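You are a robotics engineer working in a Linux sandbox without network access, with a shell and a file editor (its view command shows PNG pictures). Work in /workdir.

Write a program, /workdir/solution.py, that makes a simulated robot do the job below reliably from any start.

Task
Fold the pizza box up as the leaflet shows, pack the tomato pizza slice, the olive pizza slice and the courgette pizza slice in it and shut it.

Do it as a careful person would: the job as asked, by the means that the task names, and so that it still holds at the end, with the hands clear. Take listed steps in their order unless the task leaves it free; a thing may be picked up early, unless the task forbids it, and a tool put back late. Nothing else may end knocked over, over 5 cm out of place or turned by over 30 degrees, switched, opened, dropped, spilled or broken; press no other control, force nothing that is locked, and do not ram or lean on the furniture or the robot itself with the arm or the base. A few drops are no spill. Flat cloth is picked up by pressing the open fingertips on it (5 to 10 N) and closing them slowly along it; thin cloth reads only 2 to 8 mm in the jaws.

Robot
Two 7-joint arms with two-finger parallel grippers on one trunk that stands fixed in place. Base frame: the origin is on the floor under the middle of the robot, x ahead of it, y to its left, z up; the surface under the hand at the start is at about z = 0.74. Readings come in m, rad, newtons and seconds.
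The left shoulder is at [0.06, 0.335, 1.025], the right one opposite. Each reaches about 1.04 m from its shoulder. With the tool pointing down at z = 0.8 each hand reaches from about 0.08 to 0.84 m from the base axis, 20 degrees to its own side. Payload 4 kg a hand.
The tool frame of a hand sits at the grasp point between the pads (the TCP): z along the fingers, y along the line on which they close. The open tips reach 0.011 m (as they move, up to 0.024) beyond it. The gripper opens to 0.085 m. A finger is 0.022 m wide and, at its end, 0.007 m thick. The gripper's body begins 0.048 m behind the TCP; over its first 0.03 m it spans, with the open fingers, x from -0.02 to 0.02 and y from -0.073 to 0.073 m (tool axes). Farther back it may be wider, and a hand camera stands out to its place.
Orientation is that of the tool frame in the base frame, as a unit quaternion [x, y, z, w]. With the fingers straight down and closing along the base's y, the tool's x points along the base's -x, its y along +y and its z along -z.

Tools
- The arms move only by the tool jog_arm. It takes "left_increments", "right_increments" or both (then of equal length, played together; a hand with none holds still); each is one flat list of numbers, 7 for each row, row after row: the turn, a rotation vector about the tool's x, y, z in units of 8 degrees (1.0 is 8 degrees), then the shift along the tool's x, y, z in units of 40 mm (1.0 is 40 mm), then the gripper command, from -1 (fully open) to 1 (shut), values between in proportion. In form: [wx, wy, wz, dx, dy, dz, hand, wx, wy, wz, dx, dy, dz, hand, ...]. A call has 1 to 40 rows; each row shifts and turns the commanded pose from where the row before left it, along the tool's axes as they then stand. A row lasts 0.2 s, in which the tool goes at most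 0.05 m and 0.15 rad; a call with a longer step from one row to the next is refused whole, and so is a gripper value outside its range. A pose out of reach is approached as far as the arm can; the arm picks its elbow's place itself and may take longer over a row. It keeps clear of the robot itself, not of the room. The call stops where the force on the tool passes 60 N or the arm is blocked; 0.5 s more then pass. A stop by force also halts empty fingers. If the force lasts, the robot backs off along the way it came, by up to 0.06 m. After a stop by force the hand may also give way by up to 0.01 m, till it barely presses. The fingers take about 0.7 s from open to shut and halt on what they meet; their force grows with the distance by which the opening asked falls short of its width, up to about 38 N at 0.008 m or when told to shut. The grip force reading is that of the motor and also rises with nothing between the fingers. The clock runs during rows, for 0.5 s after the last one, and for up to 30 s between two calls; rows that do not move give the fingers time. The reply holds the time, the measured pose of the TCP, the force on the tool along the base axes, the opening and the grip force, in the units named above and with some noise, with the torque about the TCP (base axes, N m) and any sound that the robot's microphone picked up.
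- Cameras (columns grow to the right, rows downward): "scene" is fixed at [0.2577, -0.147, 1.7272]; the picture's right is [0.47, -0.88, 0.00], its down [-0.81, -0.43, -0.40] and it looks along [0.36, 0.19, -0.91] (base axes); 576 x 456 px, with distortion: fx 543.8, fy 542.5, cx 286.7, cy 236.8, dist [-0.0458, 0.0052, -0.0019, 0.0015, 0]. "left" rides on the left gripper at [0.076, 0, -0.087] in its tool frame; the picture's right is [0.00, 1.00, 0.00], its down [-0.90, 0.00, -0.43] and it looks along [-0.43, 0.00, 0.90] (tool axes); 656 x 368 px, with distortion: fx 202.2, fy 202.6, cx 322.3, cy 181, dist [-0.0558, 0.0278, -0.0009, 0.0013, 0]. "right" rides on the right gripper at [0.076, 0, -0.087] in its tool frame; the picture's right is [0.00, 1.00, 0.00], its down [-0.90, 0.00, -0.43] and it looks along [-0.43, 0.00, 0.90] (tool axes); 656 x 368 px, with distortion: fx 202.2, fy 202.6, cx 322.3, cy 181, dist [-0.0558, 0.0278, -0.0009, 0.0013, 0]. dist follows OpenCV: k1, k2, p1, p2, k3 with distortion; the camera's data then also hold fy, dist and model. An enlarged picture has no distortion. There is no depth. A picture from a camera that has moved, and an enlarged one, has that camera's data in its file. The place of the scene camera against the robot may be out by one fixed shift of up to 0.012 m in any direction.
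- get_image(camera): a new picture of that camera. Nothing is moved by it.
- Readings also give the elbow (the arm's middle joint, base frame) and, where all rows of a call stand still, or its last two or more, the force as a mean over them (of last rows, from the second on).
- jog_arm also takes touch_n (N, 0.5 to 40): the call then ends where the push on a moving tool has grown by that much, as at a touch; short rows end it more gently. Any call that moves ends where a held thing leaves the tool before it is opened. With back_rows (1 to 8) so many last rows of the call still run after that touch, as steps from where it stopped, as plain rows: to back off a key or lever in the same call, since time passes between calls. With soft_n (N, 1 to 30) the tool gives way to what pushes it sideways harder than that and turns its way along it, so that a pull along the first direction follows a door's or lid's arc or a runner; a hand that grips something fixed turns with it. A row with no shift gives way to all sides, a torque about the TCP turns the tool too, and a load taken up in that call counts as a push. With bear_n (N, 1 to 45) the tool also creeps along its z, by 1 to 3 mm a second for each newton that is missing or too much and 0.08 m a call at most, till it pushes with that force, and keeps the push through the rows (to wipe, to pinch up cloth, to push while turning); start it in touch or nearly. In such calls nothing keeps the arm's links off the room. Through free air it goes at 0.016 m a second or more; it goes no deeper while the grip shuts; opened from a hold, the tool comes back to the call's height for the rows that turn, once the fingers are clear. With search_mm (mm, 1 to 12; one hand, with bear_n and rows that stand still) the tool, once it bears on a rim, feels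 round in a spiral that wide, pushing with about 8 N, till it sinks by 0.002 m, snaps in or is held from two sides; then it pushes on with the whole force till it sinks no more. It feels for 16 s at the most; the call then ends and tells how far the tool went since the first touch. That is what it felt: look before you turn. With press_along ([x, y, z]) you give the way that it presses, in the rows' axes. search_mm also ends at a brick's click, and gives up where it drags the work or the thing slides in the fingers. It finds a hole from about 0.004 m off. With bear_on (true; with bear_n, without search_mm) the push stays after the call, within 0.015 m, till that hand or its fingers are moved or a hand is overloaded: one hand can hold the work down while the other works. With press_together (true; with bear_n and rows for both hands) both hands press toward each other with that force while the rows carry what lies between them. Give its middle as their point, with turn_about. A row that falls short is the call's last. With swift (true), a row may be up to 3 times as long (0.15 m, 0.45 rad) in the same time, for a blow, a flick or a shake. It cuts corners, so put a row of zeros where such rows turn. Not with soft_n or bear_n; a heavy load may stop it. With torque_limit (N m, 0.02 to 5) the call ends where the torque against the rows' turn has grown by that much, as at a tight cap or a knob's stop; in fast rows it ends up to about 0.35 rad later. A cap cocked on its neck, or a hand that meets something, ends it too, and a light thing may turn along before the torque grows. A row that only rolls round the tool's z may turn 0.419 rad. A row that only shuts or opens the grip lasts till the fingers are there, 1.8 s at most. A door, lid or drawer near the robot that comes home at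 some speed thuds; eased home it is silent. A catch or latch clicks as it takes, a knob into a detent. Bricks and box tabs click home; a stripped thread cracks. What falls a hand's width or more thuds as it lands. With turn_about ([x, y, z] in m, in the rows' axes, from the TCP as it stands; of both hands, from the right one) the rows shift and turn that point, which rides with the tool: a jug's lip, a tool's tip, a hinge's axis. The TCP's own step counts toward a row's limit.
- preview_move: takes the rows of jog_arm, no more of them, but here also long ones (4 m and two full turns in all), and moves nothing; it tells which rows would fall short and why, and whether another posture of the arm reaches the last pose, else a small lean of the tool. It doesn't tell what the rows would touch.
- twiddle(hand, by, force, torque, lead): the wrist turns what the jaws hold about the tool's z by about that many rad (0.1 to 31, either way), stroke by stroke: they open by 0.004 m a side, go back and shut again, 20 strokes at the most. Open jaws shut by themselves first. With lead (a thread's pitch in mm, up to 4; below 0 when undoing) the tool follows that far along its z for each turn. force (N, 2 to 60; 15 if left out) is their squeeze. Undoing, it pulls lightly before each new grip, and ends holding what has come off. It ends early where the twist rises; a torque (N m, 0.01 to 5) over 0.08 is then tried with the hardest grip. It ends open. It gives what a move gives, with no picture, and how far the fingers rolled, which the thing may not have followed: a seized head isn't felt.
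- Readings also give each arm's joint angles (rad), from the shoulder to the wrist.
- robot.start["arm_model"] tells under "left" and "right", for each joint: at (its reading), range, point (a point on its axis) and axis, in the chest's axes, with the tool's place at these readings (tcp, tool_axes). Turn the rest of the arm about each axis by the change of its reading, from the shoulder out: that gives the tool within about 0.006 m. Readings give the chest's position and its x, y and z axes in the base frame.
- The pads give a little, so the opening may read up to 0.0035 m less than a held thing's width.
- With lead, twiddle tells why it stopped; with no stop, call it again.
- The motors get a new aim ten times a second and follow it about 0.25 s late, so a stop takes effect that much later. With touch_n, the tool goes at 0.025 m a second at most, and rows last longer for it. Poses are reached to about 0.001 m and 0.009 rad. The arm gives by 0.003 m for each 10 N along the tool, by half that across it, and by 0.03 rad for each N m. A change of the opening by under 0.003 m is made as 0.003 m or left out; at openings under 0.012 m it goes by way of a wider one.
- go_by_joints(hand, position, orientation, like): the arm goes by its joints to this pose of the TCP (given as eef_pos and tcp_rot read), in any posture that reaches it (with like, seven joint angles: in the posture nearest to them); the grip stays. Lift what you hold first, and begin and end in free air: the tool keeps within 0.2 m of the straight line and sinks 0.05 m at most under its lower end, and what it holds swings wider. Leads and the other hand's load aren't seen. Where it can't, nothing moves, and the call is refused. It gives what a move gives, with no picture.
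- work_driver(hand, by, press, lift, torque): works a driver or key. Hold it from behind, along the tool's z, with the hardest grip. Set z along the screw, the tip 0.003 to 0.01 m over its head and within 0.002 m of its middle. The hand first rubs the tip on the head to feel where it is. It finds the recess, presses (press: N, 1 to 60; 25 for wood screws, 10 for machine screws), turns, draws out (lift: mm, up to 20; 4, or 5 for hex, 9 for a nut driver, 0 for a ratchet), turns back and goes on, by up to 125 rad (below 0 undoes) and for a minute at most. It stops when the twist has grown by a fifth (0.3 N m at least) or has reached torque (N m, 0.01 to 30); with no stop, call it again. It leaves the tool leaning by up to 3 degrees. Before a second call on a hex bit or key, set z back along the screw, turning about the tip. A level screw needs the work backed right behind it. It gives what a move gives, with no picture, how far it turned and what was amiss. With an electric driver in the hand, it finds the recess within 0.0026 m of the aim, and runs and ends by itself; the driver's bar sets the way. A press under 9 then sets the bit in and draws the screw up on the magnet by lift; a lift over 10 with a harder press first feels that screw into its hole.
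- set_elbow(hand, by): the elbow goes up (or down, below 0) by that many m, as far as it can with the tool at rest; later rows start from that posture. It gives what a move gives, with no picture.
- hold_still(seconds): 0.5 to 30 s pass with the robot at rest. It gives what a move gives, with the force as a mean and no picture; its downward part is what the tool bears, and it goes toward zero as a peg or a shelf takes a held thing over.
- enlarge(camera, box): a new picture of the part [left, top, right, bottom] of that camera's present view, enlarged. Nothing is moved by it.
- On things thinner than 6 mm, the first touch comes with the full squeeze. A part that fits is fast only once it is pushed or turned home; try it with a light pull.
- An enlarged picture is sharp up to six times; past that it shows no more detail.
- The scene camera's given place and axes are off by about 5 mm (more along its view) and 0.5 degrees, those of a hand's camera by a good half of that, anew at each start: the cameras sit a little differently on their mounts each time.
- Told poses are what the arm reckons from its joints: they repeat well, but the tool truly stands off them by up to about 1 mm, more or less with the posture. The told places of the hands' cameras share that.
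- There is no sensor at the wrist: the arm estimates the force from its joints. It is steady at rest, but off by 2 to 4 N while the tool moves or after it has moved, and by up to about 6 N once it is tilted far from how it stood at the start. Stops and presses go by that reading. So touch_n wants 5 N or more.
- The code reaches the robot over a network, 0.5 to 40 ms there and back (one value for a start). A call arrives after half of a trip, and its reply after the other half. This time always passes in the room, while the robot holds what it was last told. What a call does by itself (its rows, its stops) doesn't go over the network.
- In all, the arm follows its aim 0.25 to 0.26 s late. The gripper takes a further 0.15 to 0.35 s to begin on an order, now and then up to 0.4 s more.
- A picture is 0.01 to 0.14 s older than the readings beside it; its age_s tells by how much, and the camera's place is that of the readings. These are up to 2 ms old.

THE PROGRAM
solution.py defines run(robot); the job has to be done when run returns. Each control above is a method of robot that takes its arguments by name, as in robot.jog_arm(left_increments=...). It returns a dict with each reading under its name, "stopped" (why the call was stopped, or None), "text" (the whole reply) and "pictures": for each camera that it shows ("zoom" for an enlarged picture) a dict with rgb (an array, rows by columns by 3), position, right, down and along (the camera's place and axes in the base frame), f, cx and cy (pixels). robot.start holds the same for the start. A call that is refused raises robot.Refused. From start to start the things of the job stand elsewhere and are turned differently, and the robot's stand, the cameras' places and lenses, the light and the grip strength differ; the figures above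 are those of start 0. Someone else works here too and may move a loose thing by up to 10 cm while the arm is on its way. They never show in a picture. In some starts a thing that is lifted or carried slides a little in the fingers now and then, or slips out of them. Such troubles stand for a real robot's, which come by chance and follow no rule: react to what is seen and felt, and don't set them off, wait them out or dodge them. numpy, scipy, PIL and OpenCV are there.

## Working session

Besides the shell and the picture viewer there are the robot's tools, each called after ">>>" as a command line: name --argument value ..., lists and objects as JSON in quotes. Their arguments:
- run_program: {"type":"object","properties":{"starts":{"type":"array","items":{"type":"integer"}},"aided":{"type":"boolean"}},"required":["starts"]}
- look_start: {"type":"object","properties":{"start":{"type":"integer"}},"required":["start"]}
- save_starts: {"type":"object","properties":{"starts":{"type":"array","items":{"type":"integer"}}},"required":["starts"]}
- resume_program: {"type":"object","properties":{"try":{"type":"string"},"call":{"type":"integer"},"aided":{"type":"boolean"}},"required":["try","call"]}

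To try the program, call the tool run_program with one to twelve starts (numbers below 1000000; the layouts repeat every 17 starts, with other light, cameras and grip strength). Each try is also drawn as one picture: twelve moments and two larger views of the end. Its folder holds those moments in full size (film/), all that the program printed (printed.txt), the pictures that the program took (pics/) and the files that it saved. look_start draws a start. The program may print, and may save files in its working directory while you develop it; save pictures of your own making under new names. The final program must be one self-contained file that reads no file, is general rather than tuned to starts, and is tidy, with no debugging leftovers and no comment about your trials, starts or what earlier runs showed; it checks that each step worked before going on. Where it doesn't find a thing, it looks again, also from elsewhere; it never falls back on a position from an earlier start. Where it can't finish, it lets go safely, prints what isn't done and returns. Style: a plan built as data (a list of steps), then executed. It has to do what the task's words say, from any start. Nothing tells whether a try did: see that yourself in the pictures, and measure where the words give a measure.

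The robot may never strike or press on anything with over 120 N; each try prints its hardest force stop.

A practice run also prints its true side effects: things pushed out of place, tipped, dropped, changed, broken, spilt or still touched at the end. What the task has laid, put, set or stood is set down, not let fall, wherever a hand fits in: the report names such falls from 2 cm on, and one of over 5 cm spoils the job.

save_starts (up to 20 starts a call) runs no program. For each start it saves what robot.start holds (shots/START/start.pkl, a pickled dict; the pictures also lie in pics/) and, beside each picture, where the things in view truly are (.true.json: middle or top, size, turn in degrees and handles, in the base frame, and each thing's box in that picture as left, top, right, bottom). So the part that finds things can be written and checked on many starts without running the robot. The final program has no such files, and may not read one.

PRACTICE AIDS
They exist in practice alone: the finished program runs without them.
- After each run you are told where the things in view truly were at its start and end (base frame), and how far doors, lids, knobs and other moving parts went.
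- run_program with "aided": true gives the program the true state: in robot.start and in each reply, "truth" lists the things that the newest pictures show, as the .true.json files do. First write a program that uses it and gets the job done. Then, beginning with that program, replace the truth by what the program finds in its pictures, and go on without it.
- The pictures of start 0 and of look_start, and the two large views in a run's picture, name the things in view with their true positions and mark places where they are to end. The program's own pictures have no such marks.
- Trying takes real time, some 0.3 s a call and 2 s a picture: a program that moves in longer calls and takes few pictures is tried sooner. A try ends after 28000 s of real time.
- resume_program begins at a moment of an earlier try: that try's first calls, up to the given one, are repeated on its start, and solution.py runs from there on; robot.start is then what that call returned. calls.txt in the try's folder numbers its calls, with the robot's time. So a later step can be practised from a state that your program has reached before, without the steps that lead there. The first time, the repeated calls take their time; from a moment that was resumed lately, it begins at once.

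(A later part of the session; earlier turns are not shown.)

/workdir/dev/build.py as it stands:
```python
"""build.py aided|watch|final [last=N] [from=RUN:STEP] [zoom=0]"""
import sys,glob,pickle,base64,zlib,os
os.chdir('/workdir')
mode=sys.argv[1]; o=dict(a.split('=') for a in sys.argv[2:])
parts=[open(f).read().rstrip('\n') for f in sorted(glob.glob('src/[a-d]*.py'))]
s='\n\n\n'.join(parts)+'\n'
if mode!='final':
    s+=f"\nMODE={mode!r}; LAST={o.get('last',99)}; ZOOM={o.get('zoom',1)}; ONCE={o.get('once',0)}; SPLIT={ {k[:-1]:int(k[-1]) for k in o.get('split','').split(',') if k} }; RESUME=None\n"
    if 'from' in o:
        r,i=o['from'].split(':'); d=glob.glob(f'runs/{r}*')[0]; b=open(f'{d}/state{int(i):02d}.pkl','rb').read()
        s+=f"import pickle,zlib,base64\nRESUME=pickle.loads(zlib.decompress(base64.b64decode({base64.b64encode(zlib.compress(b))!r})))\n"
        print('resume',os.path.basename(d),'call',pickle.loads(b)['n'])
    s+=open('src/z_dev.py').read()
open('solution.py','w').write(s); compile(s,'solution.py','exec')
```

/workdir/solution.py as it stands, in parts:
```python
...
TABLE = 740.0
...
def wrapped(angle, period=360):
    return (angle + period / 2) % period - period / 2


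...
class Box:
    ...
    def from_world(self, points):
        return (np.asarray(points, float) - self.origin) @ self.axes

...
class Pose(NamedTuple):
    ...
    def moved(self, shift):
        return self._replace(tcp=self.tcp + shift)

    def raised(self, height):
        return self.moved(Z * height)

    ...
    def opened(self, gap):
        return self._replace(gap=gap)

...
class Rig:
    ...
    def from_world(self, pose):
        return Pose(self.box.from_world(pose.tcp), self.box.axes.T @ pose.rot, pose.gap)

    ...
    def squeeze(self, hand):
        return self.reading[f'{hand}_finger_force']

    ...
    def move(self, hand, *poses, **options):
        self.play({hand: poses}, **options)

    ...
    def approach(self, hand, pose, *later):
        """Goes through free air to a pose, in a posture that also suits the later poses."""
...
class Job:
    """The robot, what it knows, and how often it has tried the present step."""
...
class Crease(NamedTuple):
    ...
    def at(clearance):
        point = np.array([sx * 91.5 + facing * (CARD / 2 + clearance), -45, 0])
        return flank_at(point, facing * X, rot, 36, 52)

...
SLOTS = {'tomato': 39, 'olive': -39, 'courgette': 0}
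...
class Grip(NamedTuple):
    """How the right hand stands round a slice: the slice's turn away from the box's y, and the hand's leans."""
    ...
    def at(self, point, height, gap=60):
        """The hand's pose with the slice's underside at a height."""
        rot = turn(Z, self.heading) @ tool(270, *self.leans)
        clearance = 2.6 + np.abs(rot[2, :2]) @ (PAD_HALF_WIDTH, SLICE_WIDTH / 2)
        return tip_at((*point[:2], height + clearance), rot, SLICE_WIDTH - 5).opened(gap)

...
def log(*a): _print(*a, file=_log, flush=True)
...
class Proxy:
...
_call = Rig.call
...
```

```bash
cd /workdir && cat > dev/g2.py <<'E'
def run(robot):
    proxy = Proxy(robot); job = Job(proxy); rig = job.rig; rig.call = lambda c, **k: _call(rig, c, **k)
    rng = np.random.default_rng(int(robot.start['right_eef_pos'][0] * 1e4))
    T = dict(proxy.T); job.box.origin = np.array([550., 100, TABLE])
    def do(f, *a, **k):
        t = rig.reading['clock']; st = ''
        try: f(*a, **k)
        except Halt: st = '!'
        r = rig.reading; return f"{r['right_opening']*1000:.1f}/{r['right_finger_force']}{st}" + (f"({r['clock']-t:.1f})" if r['clock'] - t > 1.85 else '')
    P = [(60, 38), (47, 38), (47, 39), (42, 38.5), (47, 37), (60, 39)]
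    first = int(rng.integers(len(P)))
    for i, kind in enumerate(SLOTS):
        t = T[kind + ' pizza slice']; c = job.box.from_world(np.array(t['centre']) * 1000 - 10 * Z); h = wrapped(t['yaw'] - 90, 180)
        grip = Grip(h, (10, 0)); rig.approach('right', grip.at(c, 110), grip.at(c, 10)); rig.move('right', grip.at(c, c[2] + 28), grip.at(c, c[2]))
        wide, ask = P[(first + i) % len(P)]; log(kind, wide, ask); ok = []
        for k in range(15):
            _time.sleep(rng.uniform(0, .1))
            p = grip.at(c + np.r_[rng.uniform(-1, 1, 2), 0], c[2] + rng.uniform(-.7, .7), wide)
            s0 = do(rig.move, 'right', p)
            s = [do(rig.grip, 'right', ask), do(rig.wait, 1.0), do(rig.move, 'right', p.opened(ask).raised(9), p.opened(ask).raised(9).moved((12, 0, 0)), p.opened(ask).raised(9), p.opened(ask))]
            f = rig.squeeze('right'); s.append(do(rig.grip, 'right', max(wide, 44)))
            line = ' '.join([s0] + s)
            if '!' in line or '(' in line or max(float(x.split('/')[1].strip('!').split('(')[0]) for x in s[:1]) > 5 or f < .8: log('   ', k, line)
            else: ok.append((rig.reading and float(s[2].split('/')[0]), f))
        if ok: log('    plain', len(ok), np.min(ok, 0), np.max(ok, 0), 'last', ok[-1])
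        rig.move('right', grip.at(c, 110))
E
python3 dev/build.py watch && cat dev/g2.py >> solution.py
```

```text
(no output)
```

>>> run_program --starts '[4,7,8,13,14,15]' --aided true

```text
start 4: the program ran to its end; ended at 316 s after 235 calls; force stops 0; side effects: pizza courgette broken; picture: runs/061_start4/film.png
truly, at the start (base frame, m): pizza box middle [0.591, 0.157, 0.741], turned -9.0 degrees; tomato pizza slice middle [0.511, -0.263, 0.762], turned -49.0 degrees; pizza box inside top [0.591, 0.159, 0.743], turned -9.0 degrees; olive pizza slice middle [0.573, -0.216, 0.762], turned -55.0 degrees; courgette pizza slice middle [0.634, -0.168, 0.762], turned -56.0 degrees; pizza board middle [0.573, -0.216, 0.746], turned -53.0 degrees; pizza box left side middle [0.475, 0.176, 0.741], turned to 0.0 degrees (shut 90.0, open 0.0); pizza box left front ear middle [0.458, 0.07, 0.741], turned to -0.0 degrees (shut 90.0, open 0.0); pizza box front wall middle [0.574, 0.051, 0.741], turned to -0.0 degrees (shut 90.0, open 0.0); pizza box wall top middle [0.569, 0.023, 0.741], turned to -0.0 degrees (shut 90.0, open 0.0); pizza box left back ear middle [0.492, 0.281, 0.741], turned to 0.0 degrees (shut 90.0, open 0.0); pizza box inner wall middle [0.565, -0.005, 0.741], turned to -0.0 degrees (shut 90.0, open 0.0); pizza box back wall middle [0.608, 0.263, 0.741], turned to -0.0 degrees (shut 90.0, open 0.0); pizza box right side middle [0.706, 0.139, 0.741], turned to 0.0 degrees (shut 90.0, open 0.0); pizza box right front ear middle [0.689, 0.033, 0.741], turned to -0.0 degrees (shut 90.0, open 0.0); pizza box right back ear middle [0.723, 0.244, 0.741], turned to 0.0 degrees (shut 90.0, open 0.0)
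truly, at the end (base frame, m): pizza box middle [0.591, 0.157, 0.741], turned -9.0 degrees; tomato pizza slice middle [0.513, -0.266, 0.762], turned -49.0 degrees; pizza box inside top [0.591, 0.159, 0.743], turned -9.0 degrees; olive pizza slice middle [0.572, -0.213, 0.762], turned -55.0 degrees; courgette pizza slice middle [0.634, -0.169, 0.762], turned -56.0 degrees; pizza board middle [0.573, -0.216, 0.746], turned -53.0 degrees; pizza box inner wall middle [0.565, -0.005, 0.741], turned to -0.0 degrees (shut 90.0, open 0.0); pizza box wall top middle [0.569, 0.023, 0.741], turned to -0.0 degrees (shut 90.0, open 0.0); pizza box right front ear middle [0.689, 0.033, 0.741], turned to -0.0 degrees (shut 90.0, open 0.0); pizza box front wall middle [0.574, 0.051, 0.741], turned to -0.0 degrees (shut 90.0, open 0.0); pizza box left side middle [0.475, 0.176, 0.741], turned to 0.0 degrees (shut 90.0, open 0.0); pizza box left front ear middle [0.458, 0.07, 0.741], turned to -0.0 degrees (shut 90.0, open 0.0); pizza box left back ear middle [0.492, 0.281, 0.741], turned to 0.0 degrees (shut 90.0, open 0.0); pizza box back wall middle [0.608, 0.263, 0.741], turned to -0.0 degrees (shut 90.0, open 0.0); pizza box right side middle [0.706, 0.139, 0.741], turned to 0.0 degrees (shut 90.0, open 0.0); box leaflet middle [0.886, 0.095, 0.873], turned -93.0 degrees
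truly, parts that move: pizza box left side turns from 90 (shut) to 0 (open) degrees: 0 at the start, 0 to 0 on the way, 0 at the end; pizza box left front ear turns from 90 (shut) to 0 (open) degrees: -0 at the start, -0 to -0 on the way, -0 at the end; pizza box front wall turns from 90 (shut) to 0 (open) degrees: -0 at the start, -0 to -0 on the way, -0 at the end; pizza box wall top turns from 90 (shut) to 0 (open) degrees: -0 at the start, -0 to -0 on the way, -0 at the end; pizza box left back ear turns from 90 (shut) to 0 (open) degrees: 0 at the start, 0 to 0 on the way, 0 at the end; pizza box inner wall turns from 90 (shut) to 0 (open) degrees: -0 at the start, -0 to -0 on the way, -0 at the end; pizza box back wall turns from 90 (shut) to 0 (open) degrees: -0 at the start, -0 to -0 on the way, -0 at the end; pizza box right side turns from 90 (shut) to 0 (open) degrees: 0 at the start, 0 to 0 on the way, 0 at the end

start 7: the program ran to its end; ended at 321 s after 235 calls; force stops 0; side effects: none; picture: runs/061_start7/film.png
truly, at the start (base frame, m): pizza box middle [0.505, 0.241, 0.741], turned -1.0 degrees; tomato pizza slice middle [0.505, -0.109, 0.762], turned -121.0 degrees; pizza box inside top [0.505, 0.243, 0.743], turned -1.0 degrees; olive pizza slice middle [0.569, -0.153, 0.762], turned -127.0 degrees; courgette pizza slice middle [0.633, -0.197, 0.762], turned -128.0 degrees; pizza board middle [0.569, -0.153, 0.746], turned -124.0 degrees; pizza box front wall middle [0.504, 0.134, 0.741], turned to -0.0 degrees (shut 90.0, open 0.0); pizza box left side middle [0.388, 0.243, 0.741], turned to 0.0 degrees (shut 90.0, open 0.0); pizza box wall top middle [0.503, 0.105, 0.741], turned to -0.0 degrees (shut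 90.0, open 0.0); pizza box right side middle [0.622, 0.24, 0.741], turned to 0.0 degrees (shut 90.0, open 0.0); pizza box back wall middle [0.506, 0.349, 0.741], turned to -0.0 degrees (shut 90.0, open 0.0); pizza box left front ear middle [0.387, 0.135, 0.741], turned to -0.0 degrees (shut 90.0, open 0.0); pizza box inner wall middle [0.503, 0.077, 0.741], turned to -0.0 degrees (shut 90.0, open 0.0); pizza box right front ear middle [0.621, 0.133, 0.741], turned to -0.0 degrees (shut 90.0, open 0.0); pizza box left back ear middle [0.389, 0.35, 0.741], turned to 0.0 degrees (shut 90.0, open 0.0); pizza box right back ear middle [0.623, 0.347, 0.741], turned to 0.0 degrees (shut 90.0, open 0.0)
truly, at the end (base frame, m): pizza box middle [0.505, 0.241, 0.741], turned -1.0 degrees; tomato pizza slice middle [0.505, -0.11, 0.762], turned -121.0 degrees; pizza box inside top [0.505, 0.243, 0.743], turned -1.0 degrees; olive pizza slice middle [0.57, -0.152, 0.762], turned -127.0 degrees; courgette pizza slice middle [0.636, -0.196, 0.762], turned -128.0 degrees; pizza board middle [0.569, -0.153, 0.746], turned -124.0 degrees; pizza box front wall middle [0.504, 0.134, 0.741], turned to -0.0 degrees (shut 90.0, open 0.0); pizza box inner wall middle [0.503, 0.077, 0.741], turned to -0.0 degrees (shut 90.0, open 0.0); pizza box left side middle [0.388, 0.243, 0.741], turned to 0.0 degrees (shut 90.0, open 0.0); pizza box wall top middle [0.503, 0.105, 0.741], turned to -0.0 degrees (shut 90.0, open 0.0); pizza box right side middle [0.622, 0.24, 0.741], turned to 0.0 degrees (shut 90.0, open 0.0); pizza box back wall middle [0.506, 0.349, 0.741], turned to -0.0 degrees (shut 90.0, open 0.0); pizza box left front ear middle [0.387, 0.135, 0.741], turned to -0.0 degrees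 (shut 90.0, open 0.0); pizza box right front ear middle [0.621, 0.133, 0.741], turned to -0.0 degrees (shut 90.0, open 0.0); pizza box left back ear middle [0.389, 0.35, 0.741], turned to 0.0 degrees (shut 90.0, open 0.0); pizza box right back ear middle [0.623, 0.347, 0.741], turned to 0.0 degrees (shut 90.0, open 0.0)
truly, parts that move: pizza box front wall turns from 90 (shut) to 0 (open) degrees: -0 at the start, -0 to -0 on the way, -0 at the end; pizza box left side turns from 90 (shut) to 0 (open) degrees: 0 at the start, 0 to 0 on the way, 0 at the end; pizza box wall top turns from 90 (shut) to 0 (open) degrees: -0 at the start, -0 to -0 on the way, -0 at the end; pizza box right side turns from 90 (shut) to 0 (open) degrees: 0 at the start, 0 to 0 on the way, 0 at the end; pizza box back wall turns from 90 (shut) to 0 (open) degrees: -0 at the start, -0 to -0 on the way, -0 at the end; pizza box left front ear turns from 90 (shut) to 0 (open) degrees: -0 at the start, -0 to -0 on the way, -0 at the end; pizza box inner wall turns from 90 (shut) to 0 (open) degrees: -0 at the start, -0 to -0 on the way, -0 at the end; pizza box right front ear turns from 90 (shut) to 0 (open) degrees: -0 at the start, -0 to -0 on the way, -0 at the end

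start 8: the program ran to its end; ended at 331 s after 235 calls; force stops 0; side effects: pizza tomato broken; picture: runs/061_start8/film.png
truly, at the start (base frame, m): pizza box middle [0.538, 0.25, 0.741], turned -5.0 degrees; tomato pizza slice middle [0.646, -0.226, 0.762], turned 50.0 degrees; pizza box inside top [0.538, 0.252, 0.743], turned -5.0 degrees; olive pizza slice middle [0.589, -0.173, 0.762], turned 44.0 degrees; courgette pizza slice middle [0.532, -0.12, 0.762], turned 44.0 degrees; pizza box front wall middle [0.528, 0.143, 0.741], turned to -0.0 degrees (shut 90.0, open 0.0); pizza box wall top middle [0.526, 0.115, 0.741], turned to -0.0 degrees (shut 90.0, open 0.0); pizza box left side middle [0.421, 0.261, 0.741], turned to 0.0 degrees (shut 90.0, open 0.0); pizza box left front ear middle [0.412, 0.154, 0.741], turned to -0.0 degrees (shut 90.0, open 0.0); pizza box inner wall middle [0.523, 0.086, 0.741], turned to -0.0 degrees (shut 90.0, open 0.0); pizza board middle [0.589, -0.173, 0.746], turned 47.0 degrees; pizza box right side middle [0.655, 0.239, 0.741], turned to 0.0 degrees (shut 90.0, open 0.0); pizza box back wall middle [0.548, 0.357, 0.741], turned to -0.0 degrees (shut 90.0, open 0.0); pizza box right front ear middle [0.645, 0.132, 0.741], turned to -0.0 degrees (shut 90.0, open 0.0); pizza box left back ear middle [0.431, 0.367, 0.741], turned to 0.0 degrees (shut 90.0, open 0.0); pizza box right back ear middle [0.664, 0.346, 0.741], turned to 0.0 degrees (shut 90.0, open 0.0)
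truly, at the end (base frame, m): pizza box middle [0.538, 0.25, 0.741], turned -5.0 degrees; tomato pizza slice middle [0.645, -0.226, 0.762], turned 50.0 degrees; pizza box inside top [0.538, 0.252, 0.743], turned -5.0 degrees; olive pizza slice middle [0.588, -0.172, 0.762], turned 44.0 degrees; courgette pizza slice middle [0.535, -0.118, 0.762], turned 44.0 degrees; pizza board middle [0.589, -0.173, 0.746], turned 47.0 degrees; pizza box inner wall middle [0.523, 0.086, 0.741], turned to -0.0 degrees (shut 90.0, open 0.0); pizza box wall top middle [0.526, 0.115, 0.741], turned to -0.0 degrees (shut 90.0, open 0.0); pizza box front wall middle [0.528, 0.143, 0.741], turned to -0.0 degrees (shut 90.0, open 0.0); pizza box left side middle [0.421, 0.261, 0.741], turned to 0.0 degrees (shut 90.0, open 0.0); pizza box right front ear middle [0.645, 0.132, 0.741], turned to -0.0 degrees (shut 90.0, open 0.0); pizza box left front ear middle [0.412, 0.154, 0.741], turned to -0.0 degrees (shut 90.0, open 0.0); pizza box right side middle [0.655, 0.239, 0.741], turned to 0.0 degrees (shut 90.0, open 0.0); pizza box back wall middle [0.548, 0.357, 0.741], turned to -0.0 degrees (shut 90.0, open 0.0); pizza box left back ear middle [0.431, 0.367, 0.741], turned to 0.0 degrees (shut 90.0, open 0.0); pizza box right back ear middle [0.664, 0.346, 0.741], turned to 0.0 degrees (shut 90.0, open 0.0)
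truly, parts that move: pizza box front wall turns from 90 (shut) to 0 (open) degrees: -0 at the start, -0 to -0 on the way, -0 at the end; pizza box wall top turns from 90 (shut) to 0 (open) degrees: -0 at the start, -0 to -0 on the way, -0 at the end; pizza box left side turns from 90 (shut) to 0 (open) degrees: 0 at the start, 0 to 0 on the way, 0 at the end; pizza box left front ear turns from 90 (shut) to 0 (open) degrees: -0 at the start, -0 to -0 on the way, -0 at the end; pizza box inner wall turns from 90 (shut) to 0 (open) degrees: -0 at the start, -0 to -0 on the way, -0 at the end; pizza box right side turns from 90 (shut) to 0 (open) degrees: 0 at the start, 0 to 0 on the way, 0 at the end; pizza box back wall turns from 90 (shut) to 0 (open) degrees: -0 at the start, -0 to -0 on the way, -0 at the end; pizza box right front ear turns from 90 (shut) to 0 (open) degrees: -0 at the start, -0 to -0 on the way, -0 at the end

start 13: the program ran to its end; ended at 316 s after 235 calls; force stops 0; side effects: none; picture: runs/061_start13/film.png
truly, at the start (base frame, m): pizza box middle [0.511, 0.175, 0.741], turned 13.0 degrees; tomato pizza slice middle [0.655, -0.15, 0.762], turned 139.0 degrees; pizza box inside top [0.511, 0.177, 0.743], turned 13.0 degrees; olive pizza slice middle [0.601, -0.207, 0.762], turned 133.0 degrees; courgette pizza slice middle [0.547, -0.263, 0.762], turned 133.0 degrees; pizza box back wall middle [0.487, 0.28, 0.741], turned to -0.0 degrees (shut 90.0, open 0.0); pizza board middle [0.601, -0.207, 0.746], turned 136.0 degrees; pizza box left back ear middle [0.373, 0.253, 0.741], turned to 0.0 degrees (shut 90.0, open 0.0); pizza box left side middle [0.397, 0.149, 0.741], turned to 0.0 degrees (shut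 90.0, open 0.0); pizza box right back ear middle [0.601, 0.306, 0.741], turned to 0.0 degrees (shut 90.0, open 0.0); pizza box right side middle [0.625, 0.202, 0.741], turned to 0.0 degrees (shut 90.0, open 0.0); pizza box lid middle [0.463, 0.379, 0.741], turned to 0.0 degrees (shut 90.0, open 0.0); pizza box front wall middle [0.535, 0.071, 0.741], turned to -0.0 degrees (shut 90.0, open 0.0); pizza box left lid wing middle [0.359, 0.358, 0.741], turned to 0.0 degrees (shut 90.0, open 0.0); pizza box right lid wing middle [0.567, 0.407, 0.741], turned to 0.0 degrees (shut 90.0, open 0.0); pizza box wall top middle [0.542, 0.043, 0.741], turned to -0.0 degrees (shut 90.0, open 0.0)
truly, at the end (base frame, m): pizza box middle [0.511, 0.175, 0.741], turned 13.0 degrees; tomato pizza slice middle [0.653, -0.149, 0.762], turned 139.0 degrees; pizza box inside top [0.511, 0.177, 0.743], turned 13.0 degrees; olive pizza slice middle [0.601, -0.207, 0.762], turned 133.0 degrees; courgette pizza slice middle [0.546, -0.262, 0.762], turned 133.0 degrees; pizza board middle [0.601, -0.207, 0.746], turned 136.0 degrees; pizza box back wall middle [0.487, 0.28, 0.741], turned to -0.0 degrees (shut 90.0, open 0.0); pizza box left back ear middle [0.373, 0.253, 0.741], turned to 0.0 degrees (shut 90.0, open 0.0); pizza box left side middle [0.397, 0.149, 0.741], turned to 0.0 degrees (shut 90.0, open 0.0); pizza box right back ear middle [0.601, 0.306, 0.741], turned to 0.0 degrees (shut 90.0, open 0.0); pizza box inner wall middle [0.549, 0.015, 0.741], turned to -0.0 degrees (shut 90.0, open 0.0); pizza box right side middle [0.625, 0.202, 0.741], turned to 0.0 degrees (shut 90.0, open 0.0); pizza box lid middle [0.463, 0.379, 0.741], turned to 0.0 degrees (shut 90.0, open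 0.0); pizza box front wall middle [0.535, 0.071, 0.741], turned to -0.0 degrees (shut 90.0, open 0.0); pizza box left lid wing middle [0.359, 0.358, 0.741], turned to 0.0 degrees (shut 90.0, open 0.0); pizza box wall top middle [0.542, 0.043, 0.741], turned to -0.0 degrees (shut 90.0, open 0.0)
truly, parts that move: pizza box back wall turns from 90 (shut) to 0 (open) degrees: -0 at the start, -0 to -0 on the way, -0 at the end; pizza box left back ear turns from 90 (shut) to 0 (open) degrees: 0 at the start, 0 to 0 on the way, 0 at the end; pizza box left side turns from 90 (shut) to 0 (open) degrees: 0 at the start, 0 to 0 on the way, 0 at the end; pizza box right back ear turns from 90 (shut) to 0 (open) degrees: 0 at the start, 0 to 0 on the way, 0 at the end; pizza box right side turns from 90 (shut) to 0 (open) degrees: 0 at the start, 0 to 0 on the way, 0 at the end; pizza box lid turns from 90 (shut) to 0 (open) degrees: 0 at the start, 0 to 0 on the way, 0 at the end; pizza box front wall turns from 90 (shut) to 0 (open) degrees: -0 at the start, -0 to -0 on the way, -0 at the end; pizza box left lid wing turns from 90 (shut) to 0 (open) degrees: 0 at the start, 0 to 0 on the way, 0 at the end

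start 14: the program ran to its end; ended at 324 s after 235 calls; force stops 0; side effects: none; picture: runs/061_start14/film.png
truly, at the start (base frame, m): pizza box middle [0.599, 0.178, 0.741], turned 3.0 degrees; tomato pizza slice middle [0.504, -0.094, 0.762], turned -93.0 degrees; pizza box inside top [0.599, 0.18, 0.743], turned 3.0 degrees; olive pizza slice middle [0.582, -0.102, 0.762], turned -99.0 degrees; courgette pizza slice middle [0.659, -0.11, 0.762], turned -99.0 degrees; pizza box left side middle [0.482, 0.171, 0.741], turned to 0.0 degrees (shut 90.0, open 0.0); pizza box left back ear middle [0.475, 0.278, 0.741], turned to 0.0 degrees (shut 90.0, open 0.0); pizza box back wall middle [0.592, 0.285, 0.741], turned to -0.0 degrees (shut 90.0, open 0.0); pizza box left front ear middle [0.488, 0.064, 0.741], turned to -0.0 degrees (shut 90.0, open 0.0); pizza board middle [0.582, -0.102, 0.746], turned -96.0 degrees; pizza box left lid wing middle [0.479, 0.384, 0.741], turned to 0.0 degrees (shut 90.0, open 0.0); pizza box front wall middle [0.605, 0.071, 0.741], turned to -0.0 degrees (shut 90.0, open 0.0); pizza box lid middle [0.586, 0.387, 0.741], turned to 0.0 degrees (shut 90.0, open 0.0); pizza box wall top middle [0.607, 0.042, 0.741], turned to -0.0 degrees (shut 90.0, open 0.0); pizza box right side middle [0.716, 0.185, 0.741], turned to 0.0 degrees (shut 90.0, open 0.0); pizza box right back ear middle [0.709, 0.292, 0.741], turned to 0.0 degrees (shut 90.0, open 0.0)
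truly, at the end (base frame, m): pizza box middle [0.599, 0.178, 0.741], turned 3.0 degrees; tomato pizza slice middle [0.502, -0.093, 0.762], turned -93.0 degrees; pizza box inside top [0.599, 0.18, 0.743], turned 3.0 degrees; olive pizza slice middle [0.581, -0.1, 0.762], turned -99.0 degrees; courgette pizza slice middle [0.657, -0.11, 0.762], turned -99.0 degrees; pizza board middle [0.582, -0.102, 0.746], turned -96.0 degrees; pizza box inner wall middle [0.609, 0.014, 0.741], turned to -0.0 degrees (shut 90.0, open 0.0); pizza box wall top middle [0.607, 0.042, 0.741], turned to -0.0 degrees (shut 90.0, open 0.0); pizza box front wall middle [0.605, 0.071, 0.741], turned to -0.0 degrees (shut 90.0, open 0.0); pizza box left side middle [0.482, 0.171, 0.741], turned to 0.0 degrees (shut 90.0, open 0.0); pizza box right front ear middle [0.722, 0.078, 0.741], turned to -0.0 degrees (shut 90.0, open 0.0); pizza box left back ear middle [0.475, 0.278, 0.741], turned to 0.0 degrees (shut 90.0, open 0.0); pizza box back wall middle [0.592, 0.285, 0.741], turned to -0.0 degrees (shut 90.0, open 0.0); pizza box left front ear middle [0.488, 0.064, 0.741], turned to -0.0 degrees (shut 90.0, open 0.0); pizza box left lid wing middle [0.479, 0.384, 0.741], turned to 0.0 degrees (shut 90.0, open 0.0); pizza box lid middle [0.586, 0.387, 0.741], turned to 0.0 degrees (shut 90.0, open 0.0)
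truly, parts that move: pizza box left side turns from 90 (shut) to 0 (open) degrees: 0 at the start, 0 to 0 on the way, 0 at the end; pizza box left back ear turns from 90 (shut) to 0 (open) degrees: 0 at the start, 0 to 0 on the way, 0 at the end; pizza box back wall turns from 90 (shut) to 0 (open) degrees: -0 at the start, -0 to -0 on the way, -0 at the end; pizza box left front ear turns from 90 (shut) to 0 (open) degrees: -0 at the start, -0 to -0 on the way, -0 at the end; pizza box left lid wing turns from 90 (shut) to 0 (open) degrees: 0 at the start, 0 to 0 on the way, 0 at the end; pizza box front wall turns from 90 (shut) to 0 (open) degrees: -0 at the start, -0 to -0 on the way, -0 at the end; pizza box lid turns from 90 (shut) to 0 (open) degrees: 0 at the start, 0 to 0 on the way, 0 at the end; pizza box wall top turns from 90 (shut) to 0 (open) degrees: -0 at the start, -0 to -0 on the way, -0 at the end

start 15: the program ran to its end; ended at 333 s after 235 calls; force stops 0; side effects: none; picture: runs/061_start15/film.png
truly, at the start (base frame, m): pizza box middle [0.567, 0.169, 0.741], turned 19.0 degrees; tomato pizza slice middle [0.562, -0.281, 0.762], turned 1.0 degrees; pizza box inside top [0.567, 0.17, 0.743], turned 19.0 degrees; olive pizza slice middle [0.564, -0.203, 0.762], turned -5.0 degrees; courgette pizza slice middle [0.567, -0.126, 0.762], turned -5.0 degrees; pizza box back wall middle [0.532, 0.27, 0.741], turned to -0.0 degrees (shut 90.0, open 0.0); pizza box left back ear middle [0.422, 0.231, 0.741], turned to 0.0 degrees (shut 90.0, open 0.0); pizza board middle [0.564, -0.203, 0.746], turned -2.0 degrees; pizza box left side middle [0.456, 0.13, 0.741], turned to 0.0 degrees (shut 90.0, open 0.0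); pizza box lid middle [0.499, 0.366, 0.741], turned to 0.0 degrees (shut 90.0, open 0.0); pizza box left lid wing middle [0.397, 0.335, 0.741], turned to 0.0 degrees (shut 90.0, open 0.0); pizza box right back ear middle [0.643, 0.308, 0.741], turned to 0.0 degrees (shut 90.0, open 0.0); pizza box front wall middle [0.602, 0.067, 0.741], turned to -0.0 degrees (shut 90.0, open 0.0); pizza box right side middle [0.678, 0.207, 0.741], turned to 0.0 degrees (shut 90.0, open 0.0); pizza box left front ear middle [0.492, 0.029, 0.741], turned to -0.0 degrees (shut 90.0, open 0.0); pizza box wall top middle [0.612, 0.04, 0.741], turned to -0.0 degrees (shut 90.0, open 0.0)
truly, at the end (base frame, m): pizza box middle [0.567, 0.169, 0.741], turned 19.0 degrees; tomato pizza slice middle [0.562, -0.282, 0.762], turned 1.0 degrees; pizza box inside top [0.567, 0.17, 0.743], turned 19.0 degrees; olive pizza slice middle [0.565, -0.203, 0.762], turned -5.0 degrees; courgette pizza slice middle [0.567, -0.127, 0.762], turned -5.0 degrees; pizza board middle [0.564, -0.203, 0.746], turned -2.0 degrees; pizza box inner wall middle [0.621, 0.013, 0.741], turned to -0.0 degrees (shut 90.0, open 0.0); pizza box wall top middle [0.612, 0.04, 0.741], turned to -0.0 degrees (shut 90.0, open 0.0); pizza box left front ear middle [0.492, 0.029, 0.741], turned to -0.0 degrees (shut 90.0, open 0.0); pizza box front wall middle [0.602, 0.067, 0.741], turned to -0.0 degrees (shut 90.0, open 0.0); pizza box right front ear middle [0.713, 0.105, 0.741], turned to -0.0 degrees (shut 90.0, open 0.0); pizza box left side middle [0.456, 0.13, 0.741], turned to 0.0 degrees (shut 90.0, open 0.0); pizza box back wall middle [0.532, 0.27, 0.741], turned to -0.0 degrees (shut 90.0, open 0.0); pizza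 box left back ear middle [0.422, 0.231, 0.741], turned to 0.0 degrees (shut 90.0, open 0.0); pizza box lid middle [0.499, 0.366, 0.741], turned to 0.0 degrees (shut 90.0, open 0.0); pizza box left lid wing middle [0.397, 0.335, 0.741], turned to 0.0 degrees (shut 90.0, open 0.0)
truly, parts that move: pizza box back wall turns from 90 (shut) to 0 (open) degrees: -0 at the start, -0 to -0 on the way, -0 at the end; pizza box left back ear turns from 90 (shut) to 0 (open) degrees: 0 at the start, 0 to 0 on the way, 0 at the end; pizza box left side turns from 90 (shut) to 0 (open) degrees: 0 at the start, 0 to 0 on the way, 0 at the end; pizza box lid turns from 90 (shut) to 0 (open) degrees: 0 at the start, 0 to 0 on the way, 0 at the end; pizza box left lid wing turns from 90 (shut) to 0 (open) degrees: 0 at the start, 0 to 0 on the way, 0 at the end; pizza box right back ear turns from 90 (shut) to 0 (open) degrees: 0 at the start, 0 to 0 on the way, 0 at the end; pizza box front wall turns from 90 (shut) to 0 (open) degrees: -0 at the start, -0 to -0 on the way, -0 at the end; pizza box right side turns from 90 (shut) to 0 (open) degrees: 0 at the start, 0 to 0 on the way, 0 at the end
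```

```bash
cd /workdir; for d in runs/061*; do echo $d; cat $d/log.txt; done
```

```text
runs/061_start13
tomato 47 38
    0 47.2/0.2 38.4/0.6!(2.4) 38.4/1.1 38.4/1.1! 47.2/0.1
    8 47.6/0.1 36.8/1.1 36.8/1.6 36.8/0.5 47.6/0.0
    9 47.6/0.1 38.0/1.3 38.0/0.9 38.0/0.7 46.8/0.0
    11 47.2/0.0 38.4/0.7 38.4/0.6 38.8/0.4 47.6/0.0
    12 47.6/0.0 36.8/1.4 36.8/1.1 36.8/0.7 46.8/0.1
    13 46.8/0.1 38.0/1.1 38.0/1.1 38.0/0.7 46.8/0.0
    plain 9 [36.4  0.8] [38.8  1.7] last (38.0, 0.8)
olive 47 39
    0 47.2/0.0 39.6/1.0 39.6/1.0 39.6/0.9! 47.6/0.0
    2 46.8/0.0 39.2/1.1 39.2/1.5 39.2/0.7 47.2/0.1
    5 46.8/0.0 39.2/1.0 39.2/1.2 39.2/0.8! 47.2/0.0
    9 46.8/0.1 39.2/1.2 39.2/0.5 39.2/1.8! 46.8/0.1
    11 47.2/0.0 38.8/0.0! 39.2/0.7 39.2/1.1 47.2/0.0
    13 47.2/0.1 39.6/0.8 39.6/0.7 39.6/0.3 47.6/0.0
    14 47.6/0.1 39.6/0.0 39.6/0.5 39.6/0.2 47.6/0.0
    plain 8 [37.6  0.9] [39.6  2. ] last (39.2, 1.0)
courgette 42 38.5
    1 41.6/1.0 38.8/1.3 38.8/1.3 38.8/0.7! 43.6/0.0
    2 43.6/0.0 39.2/0.8 39.2/0.7 39.2/1.0! 44.0/0.1
    3 41.2/1.2 38.8/1.4 38.8/1.0 38.4/1.8! 44.4/0.0
    plain 12 [37.2  0.9] [38.8  2.3] last (38.4, 1.7)
runs/061_start14
tomato 60 39
    0 59.8/0.1 38.5/1.7 38.5/1.7 38.5/1.6! 60.5/0.1
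    1 60.5/0.2 38.8/1.4 38.8/1.5 38.8/1.3! 60.9/0.2
    3 59.8/0.1 39.5/0.4!(1.9) 39.5/0.7 39.5/0.9 60.5/0.1
    4 60.5/0.0 40.3/0.1! 38.5/2.4 38.1/1.0 59.8/0.0
    6 60.5/0.1 38.1/1.2 38.1/1.5 38.1/1.3! 59.8/0.0
    7 59.8/0.0 39.2/1.0 39.2/1.1 39.2/0.2 59.8/0.1
    11 60.9/0.1 39.2/0.8 39.2/0.9 39.2/0.6 59.8/0.1
    12 59.8/0.0 39.2/0.2 39.2/0.3 39.2/0.7 60.5/0.1
    plain 7 [37.4  0.8] [39.5  2.2] last (39.2, 0.8)
olive 60 38
    0 59.8/0.0 38.5/0.3!(1.9) 38.8/1.0 38.8/0.9 59.5/0.0
    2 59.8/0.0 36.7/1.3 36.7/1.5 36.4/1.2! 60.5/0.0
    3 60.5/0.2 38.1/0.1!(1.9) 38.5/0.7 38.5/1.3 60.5/0.1
    4 60.5/0.0 38.5/0.7 38.8/1.7 38.5/0.5 60.5/0.1
    7 59.8/0.0 38.5/0.5 38.5/0.6 38.5/0.7 60.5/0.2
    8 60.5/0.1 38.8/0.4 38.8/0.7 38.8/0.2 60.9/0.0
    10 59.8/0.1 38.5/1.1 38.5/1.1 38.5/0.7 60.5/0.1
    11 60.5/0.1 38.5/0.7 38.8/1.5 38.5/0.7 60.5/0.0
    13 59.5/0.1 38.1/1.4 38.1/1.3 38.5/0.6 59.8/0.0
    plain 6 [38.1  0.9] [38.8  1.5] last (38.5, 0.9)
courgette 47 38
    1 47.3/0.1 39.2/0.7!(2.0) 38.8/0.6 38.8/1.7 46.9/0.1
    2 46.9/0.0 38.5/0.9 38.5/1.4 38.5/1.3! 47.3/0.1
    4 47.6/0.0 38.8/1.3! 38.5/1.0 38.5/1.5 47.6/0.0
    7 47.6/0.1 37.4/1.8 37.4/1.5 37.4/1.4! 47.6/0.1
    10 47.6/0.1 38.8/0.7!(1.9) 38.5/0.9 38.5/0.8 47.6/0.0
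    11 47.6/0.0 38.8/0.8! 38.5/0.8 38.5/0.9 47.3/0.0
    plain 9 [37.4  0.9] [38.1  2.6] last (37.4, 1.4)
runs/061_start15
tomato 47 38
    2 46.8/0.0 38.5/1.3 38.5/1.6 38.5/1.2! 47.2/0.0
    plain 14 [36.4  1.1] [38.9  2.9] last (38.5, 1.1)
olive 47 39
    2 47.2/0.0 40.0/0.0!(1.9) 40.0/0.7 40.0/0.0 47.2/0.1
    4 47.2/0.0 39.6/0.6 39.6/1.0 39.6/0.7 47.5/0.0
    7 46.8/0.1 39.2/1.1 39.2/1.1 39.2/0.7 47.2/0.1
    11 46.8/0.0 39.2/0.1 39.2/0.3 39.2/0.6 47.2/0.0
    13 47.5/0.0 39.6/1.5 39.6/0.3 39.6/0.2 46.8/0.1
    plain 10 [37.1  0.8] [40.   1.8] last (39.2, 1.1)
courgette 42 38.5
    1 41.8/1.4 38.9/1.0 38.9/1.2 38.9/0.8! 43.6/0.1
    2 43.6/0.0 38.5/0.0!(2.0) 38.9/0.8 38.9/1.0 43.6/0.1
    10 41.8/0.0 38.9/1.2 38.9/1.2 38.9/0.6 43.6/0.1
    11 43.6/0.1 38.9/1.1 38.9/1.1 38.9/0.3 43.9/0.1
    plain 11 [38.5  0.8] [39.2  1.8] last (38.9, 1.2)
runs/061_start4
tomato 47 39
    0 47.4/0.1 39.7/1.0 39.7/0.9 39.7/1.0! 47.7/0.0
    3 47.4/0.0 39.0/0.0!(2.7) 39.7/0.7 39.7/0.4 47.7/0.2
    4 47.7/0.0 39.7/0.2 39.7/0.3 39.7/0.4 47.7/0.1
    5 47.7/0.0 39.7/0.3 39.7/0.4 39.7/0.0 47.7/0.1
    6 47.7/0.1 39.7/0.0 39.7/0.1 39.7/0.0 47.7/0.0
    7 47.7/0.1 38.7/0.8 38.7/1.4 38.7/0.5 46.7/0.0
    10 47.7/0.0 39.7/0.5 39.7/0.5 39.7/0.1 47.7/0.1
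    11 47.7/0.1 39.7/0.0 39.7/0.1 39.7/0.1 47.7/0.0
    12 47.7/0.1 39.7/0.0 39.7/0.0 39.7/0.3 47.7/0.0
    13 47.7/0.1 39.7/0.0 39.7/0.1 39.7/0.0 47.7/0.1
    14 47.7/0.0 38.7/0.1 38.7/0.8 39.0/0.5 46.7/0.0
    plain 4 [38.1  0.9] [39.7  1.4] last (39.7, 1.4)
olive 42 38.5
    8 41.6/0.6 39.0/1.2 39.0/0.5 39.0/0.5 44.2/0.1
    11 41.6/1.0 39.0/1.1 39.0/1.7 39.0/0.7 44.2/0.1
    13 41.9/1.1 38.4/1.6 38.4/1.8 38.4/0.6 44.5/0.1
    plain 12 [37.8  0.8] [39.  2.] last (38.7, 1.5)
courgette 47 37
    1 47.7/0.0 37.1/0.1!(2.2) 37.8/1.5 37.8/0.3 47.7/0.0
    2 47.7/0.0 37.8/0.7 37.8/0.3 38.1/0.6 46.7/0.1
    3 46.7/0.1 37.1/1.3 37.1/0.7 37.8/0.7 47.4/0.0
    4 47.4/0.1 37.8/0.2 37.8/1.2 37.8/0.6 47.7/0.2
    7 47.4/0.0 37.1/0.7 37.8/0.1 37.8/0.0 47.7/0.1
    14 47.4/0.0 37.8/0.9 37.8/0.8 38.1/0.5 47.7/0.1
    plain 9 [37.1  0.9] [38.1  1.9] last (37.8, 1.9)
runs/061_start7
tomato 47 37
    plain 15 [35.5  2. ] [37.5  4.9] last (36.0, 4.9)
olive 60 39
    2 60.5/0.0 38.5/1.5 38.5/1.7 38.5/1.6! 60.5/0.1
    8 60.7/0.1 38.7/1.7 38.7/1.5 38.7/1.5! 60.5/0.0
    11 60.0/0.2 39.5/1.3 39.5/1.3 39.5/1.2! 60.5/0.1
    plain 12 [37.5  0.9] [39.5  2.1] last (39.3, 0.9)
courgette 60 38
    2 59.5/0.0 38.5/1.6 38.5/2.2 38.5/1.0! 60.0/0.0
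    10 60.0/0.2 38.7/0.5!(2.1) 41.5/0.1 38.0/1.1 60.0/0.0
    14 60.0/0.1 38.5/1.5 38.5/0.4 38.5/0.6! 60.0/0.0
    plain 12 [36.7  1.1] [38.5  3.1] last (37.2, 1.8)
runs/061_start8
tomato 47 37
    0 47.2/0.1 37.3/0.1!(2.1) 37.6/0.8 37.6/0.8 47.5/0.1
    1 47.5/0.0 37.6/1.1 38.0/1.0 38.0/0.6 46.9/0.0
    2 46.9/0.0 37.3/1.3 37.0/1.0 37.3/0.7 47.2/0.1
    7 47.2/0.0 37.6/1.1 37.6/0.7 37.6/0.7 47.5/0.2
    13 46.9/0.0 37.3/0.6 37.3/0.9 37.6/0.7 47.2/0.0
    plain 10 [37.3  0.8] [38.   1.4] last (37.6, 1.4)
olive 60 39
    4 60.4/0.2 38.3/1.4 38.3/1.8 38.3/2.5! 60.4/0.0
    plain 14 [38.   0.8] [39.6  2.1] last (38.3, 1.6)
courgette 60 38
    2 60.1/0.1 47.9/0.1!(2.0) 38.3/2.4 38.3/1.3 60.4/0.1
    3 60.4/0.0 37.3/3.4 37.3/3.2 37.3/2.7!(2.2) 60.1/0.0
    plain 13 [37.3  1.1] [38.9  2.7] last (38.0, 2.2)
```

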